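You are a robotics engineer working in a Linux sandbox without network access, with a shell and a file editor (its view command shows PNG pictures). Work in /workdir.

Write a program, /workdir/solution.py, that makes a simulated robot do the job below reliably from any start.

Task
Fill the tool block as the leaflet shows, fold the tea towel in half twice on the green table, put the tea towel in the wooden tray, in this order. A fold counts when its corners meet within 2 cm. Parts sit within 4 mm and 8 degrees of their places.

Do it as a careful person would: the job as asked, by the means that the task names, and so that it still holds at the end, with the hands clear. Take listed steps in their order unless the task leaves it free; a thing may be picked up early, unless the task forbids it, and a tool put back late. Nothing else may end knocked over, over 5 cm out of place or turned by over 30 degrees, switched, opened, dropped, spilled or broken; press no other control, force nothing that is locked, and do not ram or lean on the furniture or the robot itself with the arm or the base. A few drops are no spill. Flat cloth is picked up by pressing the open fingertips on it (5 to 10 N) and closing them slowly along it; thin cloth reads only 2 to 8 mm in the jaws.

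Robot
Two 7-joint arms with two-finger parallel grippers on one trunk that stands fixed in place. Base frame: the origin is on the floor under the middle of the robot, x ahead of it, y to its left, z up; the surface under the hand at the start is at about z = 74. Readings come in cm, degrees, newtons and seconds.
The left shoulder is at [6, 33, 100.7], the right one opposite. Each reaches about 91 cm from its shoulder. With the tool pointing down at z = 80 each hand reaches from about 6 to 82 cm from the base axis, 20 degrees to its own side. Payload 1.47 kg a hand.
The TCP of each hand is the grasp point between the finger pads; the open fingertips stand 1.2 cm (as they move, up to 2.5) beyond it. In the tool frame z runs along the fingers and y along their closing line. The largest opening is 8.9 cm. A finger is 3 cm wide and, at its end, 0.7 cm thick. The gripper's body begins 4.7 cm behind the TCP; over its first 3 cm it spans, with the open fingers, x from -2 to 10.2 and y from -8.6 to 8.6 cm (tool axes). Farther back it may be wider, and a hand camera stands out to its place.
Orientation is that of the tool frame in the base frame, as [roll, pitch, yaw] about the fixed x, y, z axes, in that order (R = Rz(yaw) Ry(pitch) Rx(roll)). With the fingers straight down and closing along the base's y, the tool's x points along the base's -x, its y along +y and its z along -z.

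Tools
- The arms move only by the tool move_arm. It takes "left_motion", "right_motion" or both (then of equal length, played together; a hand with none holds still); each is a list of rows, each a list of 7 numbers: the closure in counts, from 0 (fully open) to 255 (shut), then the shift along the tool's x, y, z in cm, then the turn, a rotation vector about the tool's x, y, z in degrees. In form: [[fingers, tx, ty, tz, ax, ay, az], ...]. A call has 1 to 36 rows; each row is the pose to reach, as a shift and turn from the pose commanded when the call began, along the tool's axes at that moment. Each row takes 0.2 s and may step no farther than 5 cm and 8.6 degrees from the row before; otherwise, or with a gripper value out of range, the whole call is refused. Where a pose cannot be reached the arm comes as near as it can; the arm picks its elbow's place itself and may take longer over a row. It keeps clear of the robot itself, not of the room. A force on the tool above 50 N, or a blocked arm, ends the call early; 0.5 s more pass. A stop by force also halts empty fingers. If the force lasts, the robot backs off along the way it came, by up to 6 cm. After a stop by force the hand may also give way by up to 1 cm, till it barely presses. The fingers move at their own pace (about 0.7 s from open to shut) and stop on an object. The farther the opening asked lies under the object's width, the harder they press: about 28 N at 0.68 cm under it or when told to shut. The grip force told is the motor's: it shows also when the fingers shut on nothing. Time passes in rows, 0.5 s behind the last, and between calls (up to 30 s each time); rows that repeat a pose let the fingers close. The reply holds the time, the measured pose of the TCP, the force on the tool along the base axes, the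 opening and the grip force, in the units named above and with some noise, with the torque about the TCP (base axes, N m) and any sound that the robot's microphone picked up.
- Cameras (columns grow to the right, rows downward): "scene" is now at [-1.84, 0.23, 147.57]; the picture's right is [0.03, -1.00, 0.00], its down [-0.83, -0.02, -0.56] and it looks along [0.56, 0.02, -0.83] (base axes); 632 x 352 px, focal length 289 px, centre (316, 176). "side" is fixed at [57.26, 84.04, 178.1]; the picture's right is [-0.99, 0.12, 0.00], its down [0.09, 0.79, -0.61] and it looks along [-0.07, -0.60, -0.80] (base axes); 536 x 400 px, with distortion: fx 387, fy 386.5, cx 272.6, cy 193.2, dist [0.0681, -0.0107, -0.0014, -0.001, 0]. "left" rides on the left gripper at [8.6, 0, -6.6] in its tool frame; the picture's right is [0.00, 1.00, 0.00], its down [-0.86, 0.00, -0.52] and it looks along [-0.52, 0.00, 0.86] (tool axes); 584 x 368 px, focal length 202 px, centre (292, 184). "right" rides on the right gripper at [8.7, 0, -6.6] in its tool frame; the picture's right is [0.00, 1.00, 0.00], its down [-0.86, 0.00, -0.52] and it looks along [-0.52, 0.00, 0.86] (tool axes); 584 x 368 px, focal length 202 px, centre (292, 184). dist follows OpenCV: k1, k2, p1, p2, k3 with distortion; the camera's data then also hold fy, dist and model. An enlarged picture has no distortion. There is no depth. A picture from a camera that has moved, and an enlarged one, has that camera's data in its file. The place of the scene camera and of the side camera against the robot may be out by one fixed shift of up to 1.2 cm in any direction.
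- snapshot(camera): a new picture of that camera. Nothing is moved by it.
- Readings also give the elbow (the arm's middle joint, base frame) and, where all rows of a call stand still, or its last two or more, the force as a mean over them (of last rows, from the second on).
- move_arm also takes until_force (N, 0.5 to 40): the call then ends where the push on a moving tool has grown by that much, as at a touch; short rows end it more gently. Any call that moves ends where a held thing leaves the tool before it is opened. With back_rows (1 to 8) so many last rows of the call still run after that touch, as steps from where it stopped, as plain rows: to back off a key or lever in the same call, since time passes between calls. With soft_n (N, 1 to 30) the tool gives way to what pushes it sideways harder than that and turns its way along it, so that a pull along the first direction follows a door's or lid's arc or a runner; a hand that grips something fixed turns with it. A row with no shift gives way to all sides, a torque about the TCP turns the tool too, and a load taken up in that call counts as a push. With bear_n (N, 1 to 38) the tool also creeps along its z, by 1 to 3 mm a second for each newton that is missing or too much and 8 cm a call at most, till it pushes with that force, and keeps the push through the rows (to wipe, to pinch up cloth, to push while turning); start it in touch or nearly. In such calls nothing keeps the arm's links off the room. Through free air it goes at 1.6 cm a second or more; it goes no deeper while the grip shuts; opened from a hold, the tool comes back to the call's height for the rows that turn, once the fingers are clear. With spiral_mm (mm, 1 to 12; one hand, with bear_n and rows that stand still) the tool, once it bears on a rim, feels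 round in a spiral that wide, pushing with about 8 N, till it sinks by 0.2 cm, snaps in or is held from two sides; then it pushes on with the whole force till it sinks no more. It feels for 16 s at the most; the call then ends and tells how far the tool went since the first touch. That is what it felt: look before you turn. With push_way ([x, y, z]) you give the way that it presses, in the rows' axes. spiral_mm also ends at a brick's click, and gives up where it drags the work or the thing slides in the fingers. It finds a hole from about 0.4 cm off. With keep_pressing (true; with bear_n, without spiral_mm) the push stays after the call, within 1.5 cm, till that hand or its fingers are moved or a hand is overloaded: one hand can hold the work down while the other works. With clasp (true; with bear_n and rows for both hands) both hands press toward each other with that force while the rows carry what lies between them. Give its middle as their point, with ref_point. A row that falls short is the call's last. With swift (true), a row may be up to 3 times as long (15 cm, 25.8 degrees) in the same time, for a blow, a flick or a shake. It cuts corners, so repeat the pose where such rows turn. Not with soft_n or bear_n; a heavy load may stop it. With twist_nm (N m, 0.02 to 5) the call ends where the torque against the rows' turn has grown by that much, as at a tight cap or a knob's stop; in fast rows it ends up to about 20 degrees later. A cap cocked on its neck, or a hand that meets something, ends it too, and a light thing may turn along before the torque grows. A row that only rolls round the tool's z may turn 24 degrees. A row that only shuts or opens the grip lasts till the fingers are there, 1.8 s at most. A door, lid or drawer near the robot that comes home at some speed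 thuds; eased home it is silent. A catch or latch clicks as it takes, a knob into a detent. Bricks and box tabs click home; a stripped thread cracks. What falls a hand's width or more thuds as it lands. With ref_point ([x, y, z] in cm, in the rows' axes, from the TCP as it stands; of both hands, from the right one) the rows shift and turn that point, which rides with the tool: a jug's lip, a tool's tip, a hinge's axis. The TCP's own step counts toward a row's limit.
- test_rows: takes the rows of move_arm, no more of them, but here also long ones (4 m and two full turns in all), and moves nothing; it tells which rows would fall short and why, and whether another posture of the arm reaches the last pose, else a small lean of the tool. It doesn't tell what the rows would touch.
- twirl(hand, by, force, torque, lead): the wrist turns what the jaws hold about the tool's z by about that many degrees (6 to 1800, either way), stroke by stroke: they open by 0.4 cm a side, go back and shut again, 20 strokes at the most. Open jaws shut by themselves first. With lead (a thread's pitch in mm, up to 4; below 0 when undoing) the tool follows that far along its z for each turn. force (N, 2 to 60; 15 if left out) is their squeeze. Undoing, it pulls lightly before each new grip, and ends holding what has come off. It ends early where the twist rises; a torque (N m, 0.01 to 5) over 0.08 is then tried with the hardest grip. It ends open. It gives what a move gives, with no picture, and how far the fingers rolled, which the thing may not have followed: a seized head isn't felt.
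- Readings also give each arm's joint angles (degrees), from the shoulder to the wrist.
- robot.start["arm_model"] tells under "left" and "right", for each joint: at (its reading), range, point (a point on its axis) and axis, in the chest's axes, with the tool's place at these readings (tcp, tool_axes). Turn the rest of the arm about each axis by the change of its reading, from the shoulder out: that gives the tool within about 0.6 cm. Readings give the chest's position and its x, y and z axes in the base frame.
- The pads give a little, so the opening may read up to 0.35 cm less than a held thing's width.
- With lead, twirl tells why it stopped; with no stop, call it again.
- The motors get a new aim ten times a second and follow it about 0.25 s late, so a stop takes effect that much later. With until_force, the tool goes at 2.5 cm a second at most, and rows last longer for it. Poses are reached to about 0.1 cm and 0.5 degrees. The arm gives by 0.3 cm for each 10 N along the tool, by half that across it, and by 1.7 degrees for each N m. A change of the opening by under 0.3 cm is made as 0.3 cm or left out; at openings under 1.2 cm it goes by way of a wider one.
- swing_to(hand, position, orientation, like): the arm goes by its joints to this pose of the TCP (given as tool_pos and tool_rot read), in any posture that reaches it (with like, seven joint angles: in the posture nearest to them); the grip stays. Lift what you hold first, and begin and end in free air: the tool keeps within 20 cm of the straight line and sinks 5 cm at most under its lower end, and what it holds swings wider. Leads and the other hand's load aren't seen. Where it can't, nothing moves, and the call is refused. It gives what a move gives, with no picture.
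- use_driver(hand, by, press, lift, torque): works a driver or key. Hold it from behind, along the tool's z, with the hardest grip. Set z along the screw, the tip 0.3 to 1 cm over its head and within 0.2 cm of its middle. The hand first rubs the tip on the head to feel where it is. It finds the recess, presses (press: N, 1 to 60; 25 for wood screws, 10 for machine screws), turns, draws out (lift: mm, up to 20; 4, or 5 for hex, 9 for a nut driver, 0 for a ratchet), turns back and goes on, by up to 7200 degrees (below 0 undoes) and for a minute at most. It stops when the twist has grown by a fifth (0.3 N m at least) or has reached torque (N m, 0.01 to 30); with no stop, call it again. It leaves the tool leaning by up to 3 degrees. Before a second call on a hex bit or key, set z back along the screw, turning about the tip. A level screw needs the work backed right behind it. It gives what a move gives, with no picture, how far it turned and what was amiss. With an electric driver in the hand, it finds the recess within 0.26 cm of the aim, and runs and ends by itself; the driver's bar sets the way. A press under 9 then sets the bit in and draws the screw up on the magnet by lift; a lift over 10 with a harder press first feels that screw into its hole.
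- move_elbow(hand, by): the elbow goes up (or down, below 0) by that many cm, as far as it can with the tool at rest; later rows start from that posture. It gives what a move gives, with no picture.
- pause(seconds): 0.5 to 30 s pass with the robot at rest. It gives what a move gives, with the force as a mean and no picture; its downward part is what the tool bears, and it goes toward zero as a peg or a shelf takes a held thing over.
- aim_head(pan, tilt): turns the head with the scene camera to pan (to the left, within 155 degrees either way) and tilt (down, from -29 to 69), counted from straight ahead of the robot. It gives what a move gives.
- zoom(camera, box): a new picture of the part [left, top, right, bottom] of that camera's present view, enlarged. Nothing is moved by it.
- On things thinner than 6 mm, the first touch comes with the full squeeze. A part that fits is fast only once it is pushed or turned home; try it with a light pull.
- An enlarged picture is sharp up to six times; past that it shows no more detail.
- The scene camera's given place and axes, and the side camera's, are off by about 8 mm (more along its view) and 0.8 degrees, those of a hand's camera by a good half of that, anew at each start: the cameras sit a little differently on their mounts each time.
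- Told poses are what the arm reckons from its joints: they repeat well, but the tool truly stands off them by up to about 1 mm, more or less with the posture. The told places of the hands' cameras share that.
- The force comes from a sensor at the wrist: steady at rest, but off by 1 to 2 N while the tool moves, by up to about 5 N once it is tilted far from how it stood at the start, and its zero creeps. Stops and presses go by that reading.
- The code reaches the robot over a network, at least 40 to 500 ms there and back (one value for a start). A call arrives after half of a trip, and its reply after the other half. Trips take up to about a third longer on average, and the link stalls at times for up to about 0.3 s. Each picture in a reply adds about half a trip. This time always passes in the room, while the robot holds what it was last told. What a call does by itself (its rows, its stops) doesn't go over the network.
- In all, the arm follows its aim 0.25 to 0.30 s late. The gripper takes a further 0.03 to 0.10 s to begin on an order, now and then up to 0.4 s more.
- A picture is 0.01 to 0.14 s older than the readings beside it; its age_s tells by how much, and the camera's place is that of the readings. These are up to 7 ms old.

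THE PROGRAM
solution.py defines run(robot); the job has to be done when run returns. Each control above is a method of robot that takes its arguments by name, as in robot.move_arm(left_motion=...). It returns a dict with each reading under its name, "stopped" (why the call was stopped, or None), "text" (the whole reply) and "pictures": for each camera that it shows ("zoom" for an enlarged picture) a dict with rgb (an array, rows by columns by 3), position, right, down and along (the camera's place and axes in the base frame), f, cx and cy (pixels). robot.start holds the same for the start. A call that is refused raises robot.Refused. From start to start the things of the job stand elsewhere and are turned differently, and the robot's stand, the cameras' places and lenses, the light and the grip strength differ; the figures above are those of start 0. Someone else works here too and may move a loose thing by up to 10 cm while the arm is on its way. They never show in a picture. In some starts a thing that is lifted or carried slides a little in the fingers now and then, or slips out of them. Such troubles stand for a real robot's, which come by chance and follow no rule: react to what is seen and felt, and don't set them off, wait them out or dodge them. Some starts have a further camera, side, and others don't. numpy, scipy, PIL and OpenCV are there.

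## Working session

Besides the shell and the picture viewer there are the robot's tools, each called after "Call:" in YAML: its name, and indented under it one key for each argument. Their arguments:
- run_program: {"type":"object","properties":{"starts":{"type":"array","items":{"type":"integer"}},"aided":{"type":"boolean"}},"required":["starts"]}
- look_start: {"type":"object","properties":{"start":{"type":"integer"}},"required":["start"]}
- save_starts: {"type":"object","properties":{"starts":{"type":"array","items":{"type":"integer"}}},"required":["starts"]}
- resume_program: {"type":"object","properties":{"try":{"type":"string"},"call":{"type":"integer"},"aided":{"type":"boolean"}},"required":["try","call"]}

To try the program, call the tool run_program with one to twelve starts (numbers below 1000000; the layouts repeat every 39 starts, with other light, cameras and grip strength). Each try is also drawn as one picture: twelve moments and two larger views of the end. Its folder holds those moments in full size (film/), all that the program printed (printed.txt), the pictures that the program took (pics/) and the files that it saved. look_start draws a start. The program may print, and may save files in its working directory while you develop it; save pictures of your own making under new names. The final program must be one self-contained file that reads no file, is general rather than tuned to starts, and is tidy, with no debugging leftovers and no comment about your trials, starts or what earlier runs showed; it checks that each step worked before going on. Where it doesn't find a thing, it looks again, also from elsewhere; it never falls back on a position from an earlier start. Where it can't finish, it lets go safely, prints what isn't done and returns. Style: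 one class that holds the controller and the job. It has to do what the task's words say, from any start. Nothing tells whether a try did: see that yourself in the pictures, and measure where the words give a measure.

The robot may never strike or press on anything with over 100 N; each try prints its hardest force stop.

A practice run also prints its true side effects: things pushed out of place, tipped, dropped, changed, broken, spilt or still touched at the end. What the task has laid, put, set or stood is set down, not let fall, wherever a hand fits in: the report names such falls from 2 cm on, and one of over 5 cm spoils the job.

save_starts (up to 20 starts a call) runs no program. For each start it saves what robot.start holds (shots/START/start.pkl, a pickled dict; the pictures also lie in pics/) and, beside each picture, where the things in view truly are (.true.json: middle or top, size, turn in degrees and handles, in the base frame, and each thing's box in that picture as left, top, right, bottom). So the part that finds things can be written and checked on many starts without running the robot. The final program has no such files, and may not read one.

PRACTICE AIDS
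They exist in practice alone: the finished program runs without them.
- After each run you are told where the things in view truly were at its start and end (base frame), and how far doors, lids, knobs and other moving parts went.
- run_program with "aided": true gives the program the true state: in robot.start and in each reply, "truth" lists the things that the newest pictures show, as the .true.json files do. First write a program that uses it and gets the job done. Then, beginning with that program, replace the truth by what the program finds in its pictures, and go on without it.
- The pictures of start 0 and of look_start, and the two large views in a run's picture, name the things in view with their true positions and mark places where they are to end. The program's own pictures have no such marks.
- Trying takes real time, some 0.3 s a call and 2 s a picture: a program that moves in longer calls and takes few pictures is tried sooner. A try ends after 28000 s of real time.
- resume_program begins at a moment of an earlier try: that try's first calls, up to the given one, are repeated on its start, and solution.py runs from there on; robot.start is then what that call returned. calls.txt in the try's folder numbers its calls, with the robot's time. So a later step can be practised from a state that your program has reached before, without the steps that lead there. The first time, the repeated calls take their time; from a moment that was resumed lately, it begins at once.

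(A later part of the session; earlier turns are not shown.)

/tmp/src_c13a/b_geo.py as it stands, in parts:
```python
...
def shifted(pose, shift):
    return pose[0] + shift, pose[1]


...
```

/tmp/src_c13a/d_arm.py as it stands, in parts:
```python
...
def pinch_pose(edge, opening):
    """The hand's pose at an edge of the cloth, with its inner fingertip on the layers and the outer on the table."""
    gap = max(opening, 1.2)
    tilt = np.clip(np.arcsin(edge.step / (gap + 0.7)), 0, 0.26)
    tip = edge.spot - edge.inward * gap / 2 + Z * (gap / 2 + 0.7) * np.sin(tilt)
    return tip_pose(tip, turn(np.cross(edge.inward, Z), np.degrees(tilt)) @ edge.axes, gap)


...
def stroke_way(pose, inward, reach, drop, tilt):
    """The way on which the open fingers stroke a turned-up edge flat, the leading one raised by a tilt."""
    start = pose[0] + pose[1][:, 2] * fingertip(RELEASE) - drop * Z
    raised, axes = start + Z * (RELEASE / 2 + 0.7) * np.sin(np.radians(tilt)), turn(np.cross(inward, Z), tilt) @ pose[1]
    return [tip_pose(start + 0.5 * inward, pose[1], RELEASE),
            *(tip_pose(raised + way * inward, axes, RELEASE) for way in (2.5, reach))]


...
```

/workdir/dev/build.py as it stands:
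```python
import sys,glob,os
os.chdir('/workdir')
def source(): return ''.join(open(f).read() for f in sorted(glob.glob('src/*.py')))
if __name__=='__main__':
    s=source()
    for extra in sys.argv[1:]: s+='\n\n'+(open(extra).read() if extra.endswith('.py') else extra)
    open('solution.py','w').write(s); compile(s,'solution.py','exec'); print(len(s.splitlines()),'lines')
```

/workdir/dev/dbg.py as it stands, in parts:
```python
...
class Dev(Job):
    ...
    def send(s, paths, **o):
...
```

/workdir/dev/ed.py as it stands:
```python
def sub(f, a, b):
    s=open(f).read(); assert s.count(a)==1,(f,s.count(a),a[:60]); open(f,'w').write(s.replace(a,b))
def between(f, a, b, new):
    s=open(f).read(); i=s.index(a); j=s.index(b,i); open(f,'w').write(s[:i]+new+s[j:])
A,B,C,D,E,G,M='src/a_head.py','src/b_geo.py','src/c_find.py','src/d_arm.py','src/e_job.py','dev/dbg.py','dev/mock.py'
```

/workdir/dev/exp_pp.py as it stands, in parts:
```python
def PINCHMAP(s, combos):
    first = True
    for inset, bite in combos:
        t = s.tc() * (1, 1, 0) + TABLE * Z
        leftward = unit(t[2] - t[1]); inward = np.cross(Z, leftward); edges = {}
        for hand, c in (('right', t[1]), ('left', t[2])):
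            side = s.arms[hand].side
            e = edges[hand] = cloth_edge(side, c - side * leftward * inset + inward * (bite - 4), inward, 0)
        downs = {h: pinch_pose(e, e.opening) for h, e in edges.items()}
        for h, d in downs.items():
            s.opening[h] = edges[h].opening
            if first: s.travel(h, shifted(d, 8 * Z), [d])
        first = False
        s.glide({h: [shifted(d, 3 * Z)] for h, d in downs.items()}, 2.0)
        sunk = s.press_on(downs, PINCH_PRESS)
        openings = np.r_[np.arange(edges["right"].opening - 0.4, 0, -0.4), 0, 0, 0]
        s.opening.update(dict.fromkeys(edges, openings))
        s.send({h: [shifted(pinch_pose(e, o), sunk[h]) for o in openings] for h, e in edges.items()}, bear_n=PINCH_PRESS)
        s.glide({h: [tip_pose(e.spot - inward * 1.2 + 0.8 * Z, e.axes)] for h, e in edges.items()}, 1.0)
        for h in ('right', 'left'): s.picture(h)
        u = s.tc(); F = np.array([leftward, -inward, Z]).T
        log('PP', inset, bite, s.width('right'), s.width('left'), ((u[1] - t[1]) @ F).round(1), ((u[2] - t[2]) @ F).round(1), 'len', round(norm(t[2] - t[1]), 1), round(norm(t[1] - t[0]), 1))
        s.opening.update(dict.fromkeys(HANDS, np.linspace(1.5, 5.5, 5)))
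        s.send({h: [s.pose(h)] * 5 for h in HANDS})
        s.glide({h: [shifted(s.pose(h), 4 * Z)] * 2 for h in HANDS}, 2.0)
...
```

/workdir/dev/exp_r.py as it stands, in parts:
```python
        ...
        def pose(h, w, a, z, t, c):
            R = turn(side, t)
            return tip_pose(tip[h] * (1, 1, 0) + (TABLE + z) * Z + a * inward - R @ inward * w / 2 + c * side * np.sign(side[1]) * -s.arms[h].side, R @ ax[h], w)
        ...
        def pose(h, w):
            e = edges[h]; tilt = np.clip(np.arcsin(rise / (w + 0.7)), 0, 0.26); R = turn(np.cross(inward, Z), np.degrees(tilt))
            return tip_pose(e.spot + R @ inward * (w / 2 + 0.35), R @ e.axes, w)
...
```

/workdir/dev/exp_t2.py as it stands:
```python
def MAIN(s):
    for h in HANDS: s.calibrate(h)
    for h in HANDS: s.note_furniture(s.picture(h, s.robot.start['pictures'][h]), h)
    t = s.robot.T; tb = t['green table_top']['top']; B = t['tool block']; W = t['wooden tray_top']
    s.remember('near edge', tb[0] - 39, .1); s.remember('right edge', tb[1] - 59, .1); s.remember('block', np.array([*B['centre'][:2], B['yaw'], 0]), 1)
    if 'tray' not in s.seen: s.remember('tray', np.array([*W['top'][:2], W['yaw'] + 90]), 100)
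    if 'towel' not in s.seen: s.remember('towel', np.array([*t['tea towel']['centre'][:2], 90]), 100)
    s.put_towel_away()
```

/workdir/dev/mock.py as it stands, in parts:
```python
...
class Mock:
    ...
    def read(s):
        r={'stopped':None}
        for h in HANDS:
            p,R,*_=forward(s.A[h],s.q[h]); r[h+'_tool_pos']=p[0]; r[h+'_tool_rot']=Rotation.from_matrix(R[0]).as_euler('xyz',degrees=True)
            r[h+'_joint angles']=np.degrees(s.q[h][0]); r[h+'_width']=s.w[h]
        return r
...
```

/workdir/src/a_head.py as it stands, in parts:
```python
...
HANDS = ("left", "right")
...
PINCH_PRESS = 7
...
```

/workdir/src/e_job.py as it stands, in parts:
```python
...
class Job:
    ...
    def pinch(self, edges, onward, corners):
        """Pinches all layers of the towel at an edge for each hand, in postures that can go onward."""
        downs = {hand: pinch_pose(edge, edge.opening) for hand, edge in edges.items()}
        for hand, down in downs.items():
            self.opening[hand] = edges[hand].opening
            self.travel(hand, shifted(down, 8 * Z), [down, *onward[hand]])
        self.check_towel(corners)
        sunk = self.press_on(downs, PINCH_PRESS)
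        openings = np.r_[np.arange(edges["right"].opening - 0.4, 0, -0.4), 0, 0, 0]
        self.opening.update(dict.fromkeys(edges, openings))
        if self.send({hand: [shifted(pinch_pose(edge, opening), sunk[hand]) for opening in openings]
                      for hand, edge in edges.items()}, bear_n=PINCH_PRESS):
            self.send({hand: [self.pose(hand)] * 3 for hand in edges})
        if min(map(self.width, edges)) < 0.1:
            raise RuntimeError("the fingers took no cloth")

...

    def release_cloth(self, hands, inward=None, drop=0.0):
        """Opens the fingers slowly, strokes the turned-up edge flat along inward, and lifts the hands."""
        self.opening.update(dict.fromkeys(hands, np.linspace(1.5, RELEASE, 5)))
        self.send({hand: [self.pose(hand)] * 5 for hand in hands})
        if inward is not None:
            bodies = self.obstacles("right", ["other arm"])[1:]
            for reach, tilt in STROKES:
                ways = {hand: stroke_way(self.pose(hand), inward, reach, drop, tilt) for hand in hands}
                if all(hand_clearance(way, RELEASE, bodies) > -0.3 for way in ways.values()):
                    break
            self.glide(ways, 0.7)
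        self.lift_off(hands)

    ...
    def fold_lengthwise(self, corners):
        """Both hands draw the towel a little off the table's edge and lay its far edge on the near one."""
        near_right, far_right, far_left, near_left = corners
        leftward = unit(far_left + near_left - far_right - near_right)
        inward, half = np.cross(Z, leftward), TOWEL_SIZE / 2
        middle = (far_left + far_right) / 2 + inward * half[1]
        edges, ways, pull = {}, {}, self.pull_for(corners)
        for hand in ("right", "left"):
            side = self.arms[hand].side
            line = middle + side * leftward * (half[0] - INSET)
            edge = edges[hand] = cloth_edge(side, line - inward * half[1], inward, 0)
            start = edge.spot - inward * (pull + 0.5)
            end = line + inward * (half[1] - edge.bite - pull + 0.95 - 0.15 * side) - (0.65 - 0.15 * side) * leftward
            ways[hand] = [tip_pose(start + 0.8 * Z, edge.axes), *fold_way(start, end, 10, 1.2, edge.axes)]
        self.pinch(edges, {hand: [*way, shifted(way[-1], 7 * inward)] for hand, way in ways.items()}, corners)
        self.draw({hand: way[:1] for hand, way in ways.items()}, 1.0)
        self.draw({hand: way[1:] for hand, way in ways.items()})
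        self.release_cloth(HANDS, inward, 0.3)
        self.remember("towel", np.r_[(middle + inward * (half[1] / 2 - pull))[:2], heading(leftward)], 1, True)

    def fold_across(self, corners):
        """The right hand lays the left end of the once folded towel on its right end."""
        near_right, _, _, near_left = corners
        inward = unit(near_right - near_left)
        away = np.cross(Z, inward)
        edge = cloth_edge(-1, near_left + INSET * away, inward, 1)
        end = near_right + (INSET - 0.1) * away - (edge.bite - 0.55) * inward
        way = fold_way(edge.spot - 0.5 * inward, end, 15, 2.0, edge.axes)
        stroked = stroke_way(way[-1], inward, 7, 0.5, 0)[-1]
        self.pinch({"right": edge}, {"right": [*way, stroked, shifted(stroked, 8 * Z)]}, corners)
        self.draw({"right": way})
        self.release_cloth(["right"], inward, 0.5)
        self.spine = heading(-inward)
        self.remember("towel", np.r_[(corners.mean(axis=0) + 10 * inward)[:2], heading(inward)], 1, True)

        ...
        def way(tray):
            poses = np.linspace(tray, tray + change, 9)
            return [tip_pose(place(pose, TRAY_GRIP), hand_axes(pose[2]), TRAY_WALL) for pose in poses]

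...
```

```bash
cd /workdir && cat src/d_arm.py; grep -n "def stroke_way" -A16 src/b_geo.py;  grep -n "def pinch_pose" -A14 src/b_geo.py; grep -n "def cloth_edge" -A14 src/b_geo.py; grep -n "def fold_way" -A14 src/b_geo.py; cat dev/dbg.py; cat dev/f1.py dev/f2.py
```

```text
# ------------------------------------------------------------------------------ arms and grasps

def arm_chain(start, hand):
    model, chest = start["arm_model"][hand], np.array(start["chest position"])
    axes = unit(model["axis"])
    cross = np.array([np.cross(np.eye(3), axis) for axis in axes])
    return Record(rest=np.radians(model["at"]), limits=np.radians(model["range"]), axes=axes, cross=cross,
                  cross2=cross @ cross, points=model["point"] + chest, tcp=model["tcp"] + chest,
                  tool=np.transpose(model["tool_axes"]), side=1 if hand == "left" else -1)


def forward(arm, joints):
    """For each row of joint angles: the TCP, the hand's axes, and each joint's place and axis."""
    change = (joints - arm.rest)[..., None, None]
    turns = np.eye(3) + np.sin(change) * arm.cross + (1 - np.cos(change)) * arm.cross2
    rotation, shift, points, axes = np.tile(np.eye(3), (len(joints), 1, 1)), 0, [], []
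    for k in range(7):
        points.append(rotation @ arm.points[k] + shift)
        axes.append(rotation @ arm.axes[k])
        rotation = rotation @ turns[:, k]
        shift = points[-1] - rotation @ arm.points[k]
    return rotation @ arm.tcp + shift, rotation @ arm.tool, np.stack(points, 1), np.stack(axes, 1)


def jacobian(tcp, points, axes):
    """How each joint moves the hand: shift (in units of 30 cm) and turn."""
    return np.concatenate([np.cross(axes, tcp[:, None] - points) / 30, axes], axis=2)


def inverse(arm, joints, pose, rounds):
    """Each row of joint angles brought to the pose by the least change, and whether it got there."""
    free = np.ones_like(joints)
    for _ in range(rounds):
        tcp, rotation, points, axes = forward(arm, joints)
        spin = Rotation.from_matrix(pose[1] @ rotation.transpose(0, 2, 1)).as_rotvec()
        error = np.hstack([(pose[0] - tcp) / 30, spin])
        slopes = jacobian(tcp, points, axes) * free[..., None]
        step = slopes @ np.linalg.solve(slopes.transpose(0, 2, 1) @ slopes + 1e-4 * np.eye(6), error[..., None])
        wanted = joints + step[..., 0] * 0.4 / np.maximum(abs(step).max(axis=1), 0.4)
        joints = np.clip(wanted, *arm.limits.T)
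        free *= joints == wanted
    return joints, np.linalg.norm(error, axis=1) < 0.01


def ease(arm, path):
    """How well a joint path keeps off the joints' limits, stretched poses and a low elbow."""
    tcp, _, points, axes = forward(arm, path)
    room = np.degrees(np.minimum(path - arm.limits[:, 0], arm.limits[:, 1] - path).min())
    weakest = np.linalg.svd(jacobian(tcp, points, axes), compute_uv=False).min()
    return min(room, 25) / 2 + 150 * min(weakest, 0.3) + (points[:, 3, 2] - points[:, 0, 2]).min()


def follow(arm, joints, poses):
    """The joint paths along the poses, from those rows of joint angles that can follow them."""
    paths = joints[:, None]
    for pose in dense(poses, 3, 6)[1:]:
        joints, good = inverse(arm, paths[:, -1], pose, 5)
        good &= abs(joints - paths[:, -1]).max(axis=1) < 0.9
        good &= joints[:, 3] > np.minimum(STRETCHED, paths[:, -1, 3] - 0.01)
        paths = np.concatenate([paths, joints[:, None]], axis=1)[good]
        if not len(paths):
            break
    return paths


def postures(arm, poses):
    """Joint paths along the poses, elbow up, from many first postures."""
    way = -arm.side * np.radians(heading(poses[0][0] - arm.points[0]))
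    seeds = np.array([(way - swivel, -0.3, swivel, 1.8, wrist, 1.3, roll) for swivel, wrist, roll in
                      product(np.radians(np.arange(-90, 91, 30)), (-0.8, 0.8), (-2.2, 0, 2.2))])
    joints, good = inverse(arm, seeds, poses[0], 25)
    good &= joints[:, 3] > STRETCHED
    return follow(arm, joints[good], poses) if good.any() else []


def link_points(arm, joints):
    """Points along the arm from the shoulder to the wrist, for each row of joint angles."""
    _, rotation, points, axes = forward(arm, joints)
    forearm = points[:, 4] + axes[:, 4] * ((points[:, 3] - points[:, 4]) * axes[:, 4]).sum(axis=1, keepdims=True)
    wrist = [points[:, 6] - back * rotation[:, :, 2] for back in (9.7, 5.0)]
    corners = [points[:, 1], points[:, 2], points[:, 3], forearm, points[:, 4], *wrist]
    return np.concatenate([np.linspace(a, b, n + 1, axis=1)[:, 1:] for a, b, n in
                           zip(corners, corners[1:], (4, 1, 1, 6, 2, 1))], axis=1)


def dense(poses, step, degrees):
    return [poses[0]] + [pose for a, b in zip(poses, poses[1:]) for pose in between(a, b, step, degrees)]


def clearance(clouds, bodies, enough=3.0):
    """The least distance from the bodies of point clouds, an array of (clouds, points, 3)."""
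    middles = clouds.mean(axis=1)
    sizes = np.linalg.norm(clouds - middles[:, None], axis=2).max(axis=1)
    centres, extents = np.array([body.centre for body in bodies]), [body.extent for body in bodies]
    gaps = (np.linalg.norm(middles[:, None] - centres, axis=2) - sizes[:, None]).min(axis=0) - extents
    for body in compress(bodies, gaps < enough):
        near = distance_to(body, middles) - sizes < enough
        if near.any():
            enough = min(enough, distance_to(body, clouds[near]).min())
    return enough


def hand_clearance(poses, width, bodies, load=None):
    """How clear of the bodies the hand stays on its way through the poses, with a load if given."""
    pieces = hand_pieces(round(width, 1))
    groups = [np.vstack([pieces[k] for k in group])
              for group in ((0, 1, 2, 6, 7, 8), (3, 4, 5, 9, 10, 11), (12, 13), (14, 15, 16))]
    if load is not None:
        groups.append(part_points(load.colour, load.foot, load.axis))
    positions, axes = map(np.array, zip(*dense(poses, 1.0, 4)))
    least = 3.0
    for points in groups:
        least = clearance(positions[:, None] + points @ axes.transpose(0, 2, 1), bodies, least)
    return least


def part_points(colour, foot, axis):
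    kind = KIND[colour]
    rim = arc_outline(foot, frame_along(axis), kind.radius, np.arange(0, 360, 45))[0]
    return np.vstack([rim + s * axis for s in np.linspace(0, kind.length, 12)])


def grip_width(colour, own_axis):
    """How wide a part is between the fingers, given its axis in the hand's frame."""
    return KIND[colour].length if abs(own_axis[1]) > 0.7 else 2 * KIND[colour].radius


def load_of(colour, pose, foot, axis):
    """A part as the hand at this pose holds it.

    Its foot and axis are in the hand's frame. At lean the hand holds it upright, which is of use
    only if it can_stand; with the axes level the hand holds it as it lay, pointing along x.
    """
    width = grip_width(colour, axis @ pose[1])
    endwise = width == KIND[colour].length
    own = unit(axis @ pose[1] * (Y if endwise else X + Z))
    lean = float(np.degrees(np.arctan2(-own[0], -own[2])))
    return Record(colour=colour, width=width, axis=own, foot=(foot - pose[0]) @ pose[1] * (X + Z) - own * Y * width / 2,
                  lean=lean, can_stand=not endwise and -25 < lean < 60, level=turn(Z, -heading(axis)) @ pose[1])


def pose_for(load, foot, axes):
    """The hand's pose that has the load's foot at this place."""
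    return foot - axes @ load.foot, axes


def grasp_pose(colour, foot, axis, yaw, lean):
    """The hand's pose that takes a part: a standing one by its upper half, a lying one from the table up."""
    kind, axes = KIND[colour], hand_axes(yaw, lean)
    width = grip_width(colour, axis @ axes)
    tip = foot + axis * (width / 2 if width == kind.length else kind.grip)
    if axis[2] < 0.7:
        tip[2] = TABLE + kind.gap + 1.6 * abs(np.sin(np.radians(lean)))
    return tip_pose(tip, axes, width)


def hover_pose(colour, grasp):
    """The pose above a grasp from which the part is looked at, high enough to show a vial's cap from above."""
    kind = KIND[colour]
    return shifted(grasp, (kind.hover + (kind is VIAL) * np.clip(8 * grasp[1][2, 2] + 7.5, 0, 2.5)) * Z)


def grasp_angles(colour, axis, outward):
    """The (yaw, lean) pairs that can take a part, likeliest first; outward is its heading from the shoulder."""
    if axis[2] > 0.7:
        pairs = product((0, -20, 20, -40, 40, -65, 65, -90, 90, -135, 135, 180), (0, 15, 30, 40, 48))
        return [(outward + aside, lean) for aside, lean in sorted(pairs, key=lambda p: abs(p[0]) + 1.5 * p[1])]
    pairs = [(0, -47), (0, -52), (0, -42), (0, -35), (0, 0), (0, -20), (180, 0)]
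    if KIND[colour] is VIAL:
        pairs += [(0, 25), (0, 45), (180, 25), (180, 45), *product((90, -90), (0, 25, 45))]
    return [(heading(axis) + aside, lean) for aside, lean in pairs]


def tip_pose(tip, axes, opening=0.0):
    """The hand's pose that has the middle between its fingertips at this place."""
    return tip - axes[:, 2] * fingertip(opening), axes


def pinch_pose(edge, opening):
    """The hand's pose at an edge of the cloth, with its inner fingertip on the layers and the outer on the table."""
    gap = max(opening, 1.2)
    tilt = np.clip(np.arcsin(edge.step / (gap + 0.7)), 0, 0.26)
    tip = edge.spot - edge.inward * gap / 2 + Z * (gap / 2 + 0.7) * np.sin(tilt)
    return tip_pose(tip, turn(np.cross(edge.inward, Z), np.degrees(tilt)) @ edge.axes, gap)


def cloth_edge(side, point, inward, folds):
    """An edge for the arm of this side to pinch: the inner fingertip's spot, the hand's axes and its opening."""
    bite, step = PINCHES[folds].bite, PINCHES[folds].step
    return Record(spot=point + bite * inward, inward=inward, axes=hand_axes(heading(inward) - 90 * side),
                  bite=bite, step=step, opening=bite + 1.5)


def fold_way(start, end, height, drop, axes):
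    """The arch on which pinched cloth is laid over from start to end, both on the table."""
    arch = ((0.05, 3), (0.25, 0.75 * height), (0.5, height), (0.72, 0.8 * height), (0.92, drop + 2), (1, drop))
    return [tip_pose(start + (end - start) * share + up * Z, axes) for share, up in arch]


def stroke_way(pose, inward, reach, drop, tilt):
    """The way on which the open fingers stroke a turned-up edge flat, the leading one raised by a tilt."""
    start = pose[0] + pose[1][:, 2] * fingertip(RELEASE) - drop * Z
    raised, axes = start + Z * (RELEASE / 2 + 0.7) * np.sin(np.radians(tilt)), turn(np.cross(inward, Z), tilt) @ pose[1]
    return [tip_pose(start + 0.5 * inward, pose[1], RELEASE),
            *(tip_pose(raised + way * inward, axes, RELEASE) for way in (2.5, reach))]


def folded_pose(corners, spine):
    """The twice folded towel's pose, with its x toward the second fold (which faces about spine), and its length."""
    along = max((corners[1] + corners[2] - corners[0] - corners[3]) / 2,
                (corners[2] + corners[3] - corners[0] - corners[1]) / 2, key=norm)
    return np.r_[corners.mean(axis=0)[:2], spine + wrap(heading(along) - spine, 180)], norm(along)


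def tray_way(edge, corners, tray):
    """The way on which the folded towel is drawn by its second fold over the rim and into the tray."""
    onward = turn(Z, tray[2]) @ -X
    spin = turn(Z, heading(onward) - heading(-edge.inward))
    end = place(tray, (0, 0, 0)) + spin @ (edge.spot - corners.mean(axis=0)) + 0.2 * onward
    return [tip_pose(edge.spot + (end - edge.spot) * share + up * Z, spin @ edge.axes) for share, up in CROSSING]


def free_routes(start, goal, width, bodies, load=None):
    """Ways between two poses, low and short ones first.

    They keep the hand well clear of the bodies, except on its way straight up and straight down.
    """
    def room(*poses):
        return hand_clearance(poses, width, bodies, load)

    leaving, arriving = (min(0.3, room(pose) - 0.15) for pose in (start, goal))
    if norm(start[0] - goal[0]) < 2.5 and room(start, goal) > min(leaving, arriving):
        yield [goal]
    lowest, inward = min(start[0][2], goal[0][2]), unit((35 - start[0][0], -start[0][1], 0))
    choices = product((0, 2, 4, 6.5, 9, 12, 16, 20, 25), ((0, 0), (7, 0), (15, 0), (0, 6)))
    for rise, (back, away) in sorted(choices, key=lambda c: c[0] + 0.8 * c[1][0] + 3 * c[1][1]):
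        first, last = (shifted(pose, max(lowest + rise - pose[0][2], 0) * Z) for pose in (start, goal))
        first = shifted(first, away * inward)
        middle = shifted(between(first, last, 1, 1, 2)[0], -back * X)
        if room(first, middle, last) > 1.2 and room(start, first) > leaving and room(last, goal) > arriving:
            yield [first, middle, last, goal]


def split_route(route, distance):
    """A route from its first pose on, in two parts; the second begins so far from its end."""
    for k in range(1, len(route)):
        for pose in between(route[k - 1], route[k], 1, 180):
            if norm(pose[0] - route[-1][0]) < distance:
                return [*route[1:k], pose], route[k:]
    return route[1:], []


def viewpoints():
    """The round of viewpoints without end, each time a little different."""
    chance = np.random.default_rng(0)
    yield from VIEWPOINTS
    for hand, *view in cycle(VIEWPOINTS):
        yield hand, *(view + chance.uniform(-1, 1, 4) * (6, 8, 4, 30))


def perch(pose):
    """A place in free air near the robot, from which the arm can change its posture."""
    return np.clip(pose[0], (36, -36, TABLE + 30), (50, 42, TABLE + 30)), pose[1]
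# ---- development wrapper: logs to log.txt, compares with the truth in aided runs
import time, traceback, pickle, builtins
np.set_printoptions(precision=2, suppress=True, linewidth=220)
LOG = open('log.txt', 'w')
def log(*a):
    builtins.print(*a, file=LOG, flush=True)
def print(*a):
    log('!!', *a)
LEN = dict(red=15.2, blue=14.2, yellow=14.2, purple=14.8, pink=15.0)
TNAME = {c: ('little ' + n if c in TOOLS else n) for c, n in NAMES.items()}
class Spy:
    def __init__(s, robot):
        s.r, s.start, s.Refused, s.n, s.T, s.t, s.npic, s.recs = robot, robot.start, robot.Refused, 0, {}, 0, 0, []
        s.take(robot.start)
    def take(s, r):
        for t in r.get('truth') or []:
            k = t['name'] + ('_top' if 'top' in t else '')
            o = s.T.get(k)
            if o and 'centre' in t and 'shirt' not in k and 'towel' not in k and norm(np.subtract(t['centre'], o['centre'])) > 1.5 and k not in s.busy:
                log(f'   [{s.n}] truth moved', k, o['centre'], '->', t['centre'], t.get('yaw'), t.get('tilt'))
            s.T[k] = t
    busy = ()
    def __getattr__(s, name):
        def call(**kw):
            s.n += 1
            r = getattr(s.r, name)(**kw)
            s.t = r.get('time_s', s.t); s.take(r)
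            if r.get('pictures'): s.npic += 1
            if r.get('stopped') and 'as much as was asked' not in r['stopped']: log(f'   [{s.n}] stopped:', r['stopped'][:160])
            i = r['text'].lower().find('sound')
            if i >= 0: log(f'   [{s.n}]', r['text'][i:i + 100].replace('\n', ' '))
            return r
        return call
class Dev(Job):
    def say(s, *a): log(f'[{s.robot.n} p{s.robot.npic} t{s.robot.t:.0f}]', *a)
    def tr(s, colour): return s.robot.T.get(TNAME[colour])
    def err(s, colour, foot, axis):
        t = s.tr(colour)
        if not t: return ''
        return f"err {foot + axis * LEN.get(colour, 6) / 2 - t['centre']} yaw {t['yaw']} tilt {t['tilt']}"
    inhand = {}
    def send(s, paths, **o):
        r = super().send(paths, **o)
        if 'spiral_mm' in o: s.say(' SPIRAL', s.reading['text'][:200].replace('\n', ' '))
        elif 'push_way' in o: s.say(' PUSH', s.pose('left')[0] - paths['left'][0][0])
        for h, L in s.load.items():
            t = L and s.tr(L.colour)
            if t:
                p, R = s.pose(h); c = (t['centre'] - p) @ R; o = s.inhand.get(h)
                if o and o[0] is L and norm(c - o[1]) > 0.25:
                    s.say(' SLID', L.colour, 'hand', c - o[1], 'base', R @ (c - o[1]), 'tilt', t['tilt'], f'exp {np.degrees(np.arccos((R @ L.axis)[2])):.0f}', 'w', s.width(h), 'h', f'{p[2] - TABLE:.0f}')
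                    o = None
                if not o or o[0] is not L: s.inhand[h] = (L, c)
        return r
    def picture(s, hand, raw=None):
        raw = raw or s.robot.snapshot(camera=hand)['pictures'][hand]
        s.robot.recs.append(dict(n=s.robot.n, hand=hand, raw={**raw, 'rgb': cv2.imencode('.png', raw['rgb'])[1]}, reading={k: v for k, v in s.reading.items() if k not in ('pictures', 'text', 'truth', 'arm_model')},
                                 truth=dict(s.robot.T), mount=s.mount[hand], load=pickle.dumps(s.load), seen=pickle.dumps(s.seen), seated=set(s.seated)))
        return super().picture(hand, raw)
    def look_round(s):
        super().look_round()
        s.say('mounts', s.mount['left'], s.mount['right'], 'missing', s.missing())
        for c in KIND:
            if c in s.seen and s.tr(c) and norm((s.where(c)[0] + s.where(c)[1] * LEN.get(c, 6) / 2 - s.tr(c)['centre'])) > 0.6: s.say('survey', c, s.err(c, *s.where(c)))
    def pick(s, plan):
        s.robot.busy = ()
        s.say('pick', plan.colour, plan.hand, 'aside' * plan.aside, f'yaw {plan.yaw:.0f} lean {plan.lean} open {plan.opening:.1f}')
        super().pick(plan)
    def note_parts(s, pic, expected=None, **k):
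        m = s.missing(); r = super().note_parts(pic, expected, **k)
        if r: s.robot.busy = (TNAME[expected],); s.say(' hover', s.err(expected, *s.where(expected)))
        for c in (m - s.missing()) & KIND.keys():
            if s.failures[c]: s.say(' refound', c, *(['in hole'] if c in s.seated else [*s.where(c), s.err(c, *s.where(c))]))
        return r
    def measure_load(s, pic, hand):
        L = s.load[hand]; f = L.foot
        super().measure_load(pic, hand)
        p, R = s.pose(hand)
        s.say(' load', L.foot - f, s.err(L.colour, p + R @ L.foot, R @ L.axis))
    def note_block(s, pic, hand):
        r = super().note_block(pic, hand); t = s.robot.T.get('tool block')
        if s.load[hand] and (not r or not t or norm((s.where('block')[:2] - t['centre'][:2])) > 0.12): s.say(' block', r, s.where('block') - [*t['centre'][:2], t['yaw'], 0] if t else s.where('block'))
        return r
    def let_go(s, hand, opening):
        L = s.load[hand]; p, R = s.pose(hand)
        if L: s.say(' let go at', p + R @ L.foot - (s.seat(L.colour) if not L.aside else 0))
        super().let_go(hand, opening)
    def insert(s, hand, way):
        c = s.load[hand].colour; super().insert(hand, way); t = s.robot.T.get('tool block')
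        if c in s.seated: s.say(' seated', s.err(c, s.seat(c), Z), f"dyaw {wrap(s.tr(c)['yaw'] - t['yaw'], 180):.0f}" if t and c in TOOLS else '')
    def look_from(s, *a):
        if s.seated or s.failures: s.say(' look', a[0], np.array(a[1:]).round(), s.missing())
        return super().look_from(*a)
    def swing(s, hand, pose, posture):
        super().swing(hand, pose, posture); s.say(' swing', hand, np.degrees(s.joints(hand)[0] - posture).round())
    def tc(s): return np.array(s.robot.T['tea towel']['own_corners']) if 'tea towel' in s.robot.T else None
    def look_at_towel(s):
        c = super().look_at_towel(); t = s.tc(); n = folds_of(c, 9)
        msg = f'towel folds {n} sides {np.linalg.norm(c - np.roll(c, -1, axis=0), axis=1).round(1)}'
        if t is not None:
            if n == 0: msg += f' err {(c - t)[:, :2].ravel().round(1)}'
            elif n == 1: msg += f' err {(c - t)[[0, 3], :2].ravel().round(1)} miss {t[1] - t[0]} {t[2] - t[3]}'
            W = s.robot.T['wooden tray_top']
            if n == 2:
                d = t[0] - s.robot.T['tea towel']['centre']; F = turn(Z, heading(d) + 126)
                msg += f' miss {(t[1] - t[0]) @ F} {(t[2] - t[0]) @ F} {(t[3] - t[0]) @ F} MAX {max(norm(a - b) for a in t for b in t):.2f}'
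            if n == 2: msg += f" top {s.robot.T['tea towel'].get('top_z', 0) - TABLE:.1f} tray err {wrap(s.where('tray') - [*W['top'][:2], W['yaw'] + 90], 180).round(1)} off {((s.robot.T['tea towel']['centre'] - np.array(W['top'])) @ turn(Z, W['yaw'] + 90))[:2].round(1)}"
        s.say(msg); return c
    def pinch(s, edges, *a):
        try: super().pinch(edges, *a)
        finally: s.say(' pinch', [], [s.width(h) for h in edges])
    def draw(s, ways, step=1.5):
        t = s.tc(); super().draw(ways, step)
        if t is not None and len(ways) == 2 and len(ways['right']) == 1: s.say(' drawn', (s.tc() - t)[[0, 3], :2].ravel(), f"{s.pose('right')[0][0] - s.p0:.1f}")
    def move_tray(s, c): s.robot.busy = ('wooden tray',); s.say(' tray', c.round(1)); super().move_tray(c)
    def draw_aside(s, c, f): s.say(' aside', f, round(s.lack_of_room(c, f), 1)); super().draw_aside(c, f)
    def fold_lengthwise(s, c): s.p0 = c[1][0] - 4.6; super().fold_lengthwise(c)
def run(robot):
    job = Dev(Spy(robot)); t0 = time.time()
    try:
        MAIN(job)
    except Exception:
        log(traceback.format_exc())
    job.say('END', f'real {time.time() - t0:.0f}', 'cpu', round(time.process_time()))
    pickle.dump(job.robot.recs, open('recs.pkl', 'wb'))
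def MAIN(job): job.run()
import re,sys,glob,numpy as np
def arrs(l): return [np.array([float(x) for x in g.split()]) for g in re.findall(r'\[([^\]p]*)\]',l)]
def f(v): return '('+' '.join(f'{x:.1f}'.replace('0.','.') for x in v)+')'
for r in sys.argv[1:]:
  for d in sorted(glob.glob(f'runs/{r}_*')):
    L=open(d+'/log.txt').read().split('\n')
    i=[k for k,l in enumerate(L) if 'drawn' in l]
    if not i: continue
    i=i[-1]; a=[l for l in L[:i] if 'folds 0' in l][-1]; b=[l for l in L[i:] if 'folds 1' in l][0]
    e=arrs(a)[1].reshape(4,2); yaw=np.degrees(-(e[2,0]+e[3,0]-e[0,0]-e[1,0])/80.6)
    print(d[5:8],int(d.split('start')[1])%39, 'err',f(e.ravel()),f'yaw {yaw:.1f}', 'drawn',f(arrs(L[i])[0]), 'miss',*map(f,arrs(b)[2:4]), 'err1', f(arrs(b)[1]))
import re,sys,glob,numpy as np
np.set_printoptions(precision=1,suppress=True,linewidth=200,floatmode='fixed')
def tri(l,n=3): return np.array([[float(x) for x in g.split()] for g in re.findall(r'\[([^\]]*)\]',l.split('miss')[1])[:n]])
def f(v): return '('+' '.join(f'{x:.1f}'.replace('0.','.') for x in v)+')'
for r in sys.argv[1:]:
  for d in sorted(glob.glob(f'runs/{r}_*')):
    try: L=open(d+'/log.txt').read().split('\n')
    except: continue
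    for i,l in enumerate(L):
        if 'folds 1' in l and 'miss' in l:
            rest=[x for x in L[i+1:] if ' pinch' in x or 'towel folds' in x][:2]
            if len(rest)==2 and ' pinch' in rest[0] and 'MAX' in rest[1]:
                a=tri(l,2); b=tri(rest[1])
                print(d[5:8],d.split('start')[1], f(a[1]), rest[0].split('pinch')[1].replace('0.','.'), *map(f,b[1:]), re.search(r'MAX (\S+)',rest[1])[1])
```

```bash
cd /workdir && cp -r src /tmp/src_ctx15_start && python - <<'EOF'
exec(open('dev/ed.py').read())
sub(E,'''        openings = np.r_[np.arange(edges["right"].opening - 0.4, 0, -0.4), 0, 0, 0]
        self.opening.update(dict.fromkeys(edges, openings))
        if self.send({hand: [shifted(pinch_pose(edge, opening), sunk[hand]) for opening in openings]
                      for hand, edge in edges.items()}, bear_n=PINCH_PRESS):
''','''        for k, (hand, edge) in enumerate(edges.items()):
            closing = np.arange(edge.opening - 0.4, 0, -0.4)
            self.opening[hand] = np.r_[[edge.opening] * 3 * k, closing, [0] * 3 * (len(edges) - k)]
        if self.send({hand: [shifted(pinch_pose(edge, opening), sunk[hand]) for opening in self.opening[hand]]
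                      for hand, edge in edges.items()}, bear_n=PINCH_PRESS):
''')
sub(E,'''"""Pinches all layers of the towel at an edge for each hand, in postures that can go onward."""''',
'''"""Pinches all layers of the towel at an edge for each hand, in postures that can go onward.

        A second hand closes a little after the first, so that the cloth between them doesn't pucker.
        """''')
sub(E,'''    def release_cloth(self, hands, inward=None, drop=0.0):
        """Opens the fingers slowly, strokes the turned-up edge flat along inward, and lifts the hands."""''',
'''    def release_cloth(self, hands, inward=None, drop=0.0, farthest=0.0):
        """Opens the fingers slowly, strokes the turned-up edge flat along inward, and lifts the hands."""''')
sub(E,'''stroke_way(self.pose(hand), inward, reach, drop, tilt) for hand in hands}''','''stroke_way(self.pose(hand), inward, min(reach, farthest), drop, tilt) for hand in hands}''')
sub(E,'self.release_cloth(HANDS, inward, 0.3)','self.release_cloth(HANDS, inward, 0.3, 7)')
sub(E,'self.release_cloth(["right"], inward, 0.5)','self.release_cloth(["right"], inward, 0.5, 5.2)')
sub(E,'stroked = stroke_way(way[-1], inward, 7, 0.5, 0)[-1]','stroked = stroke_way(way[-1], inward, 5.2, 0.5, 0)[-1]')
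EOF
python dev/build.py dev/dbg.py dev/exp_t2.py; awk 'length>120' src/*.py
```

```text
2281 lines
```

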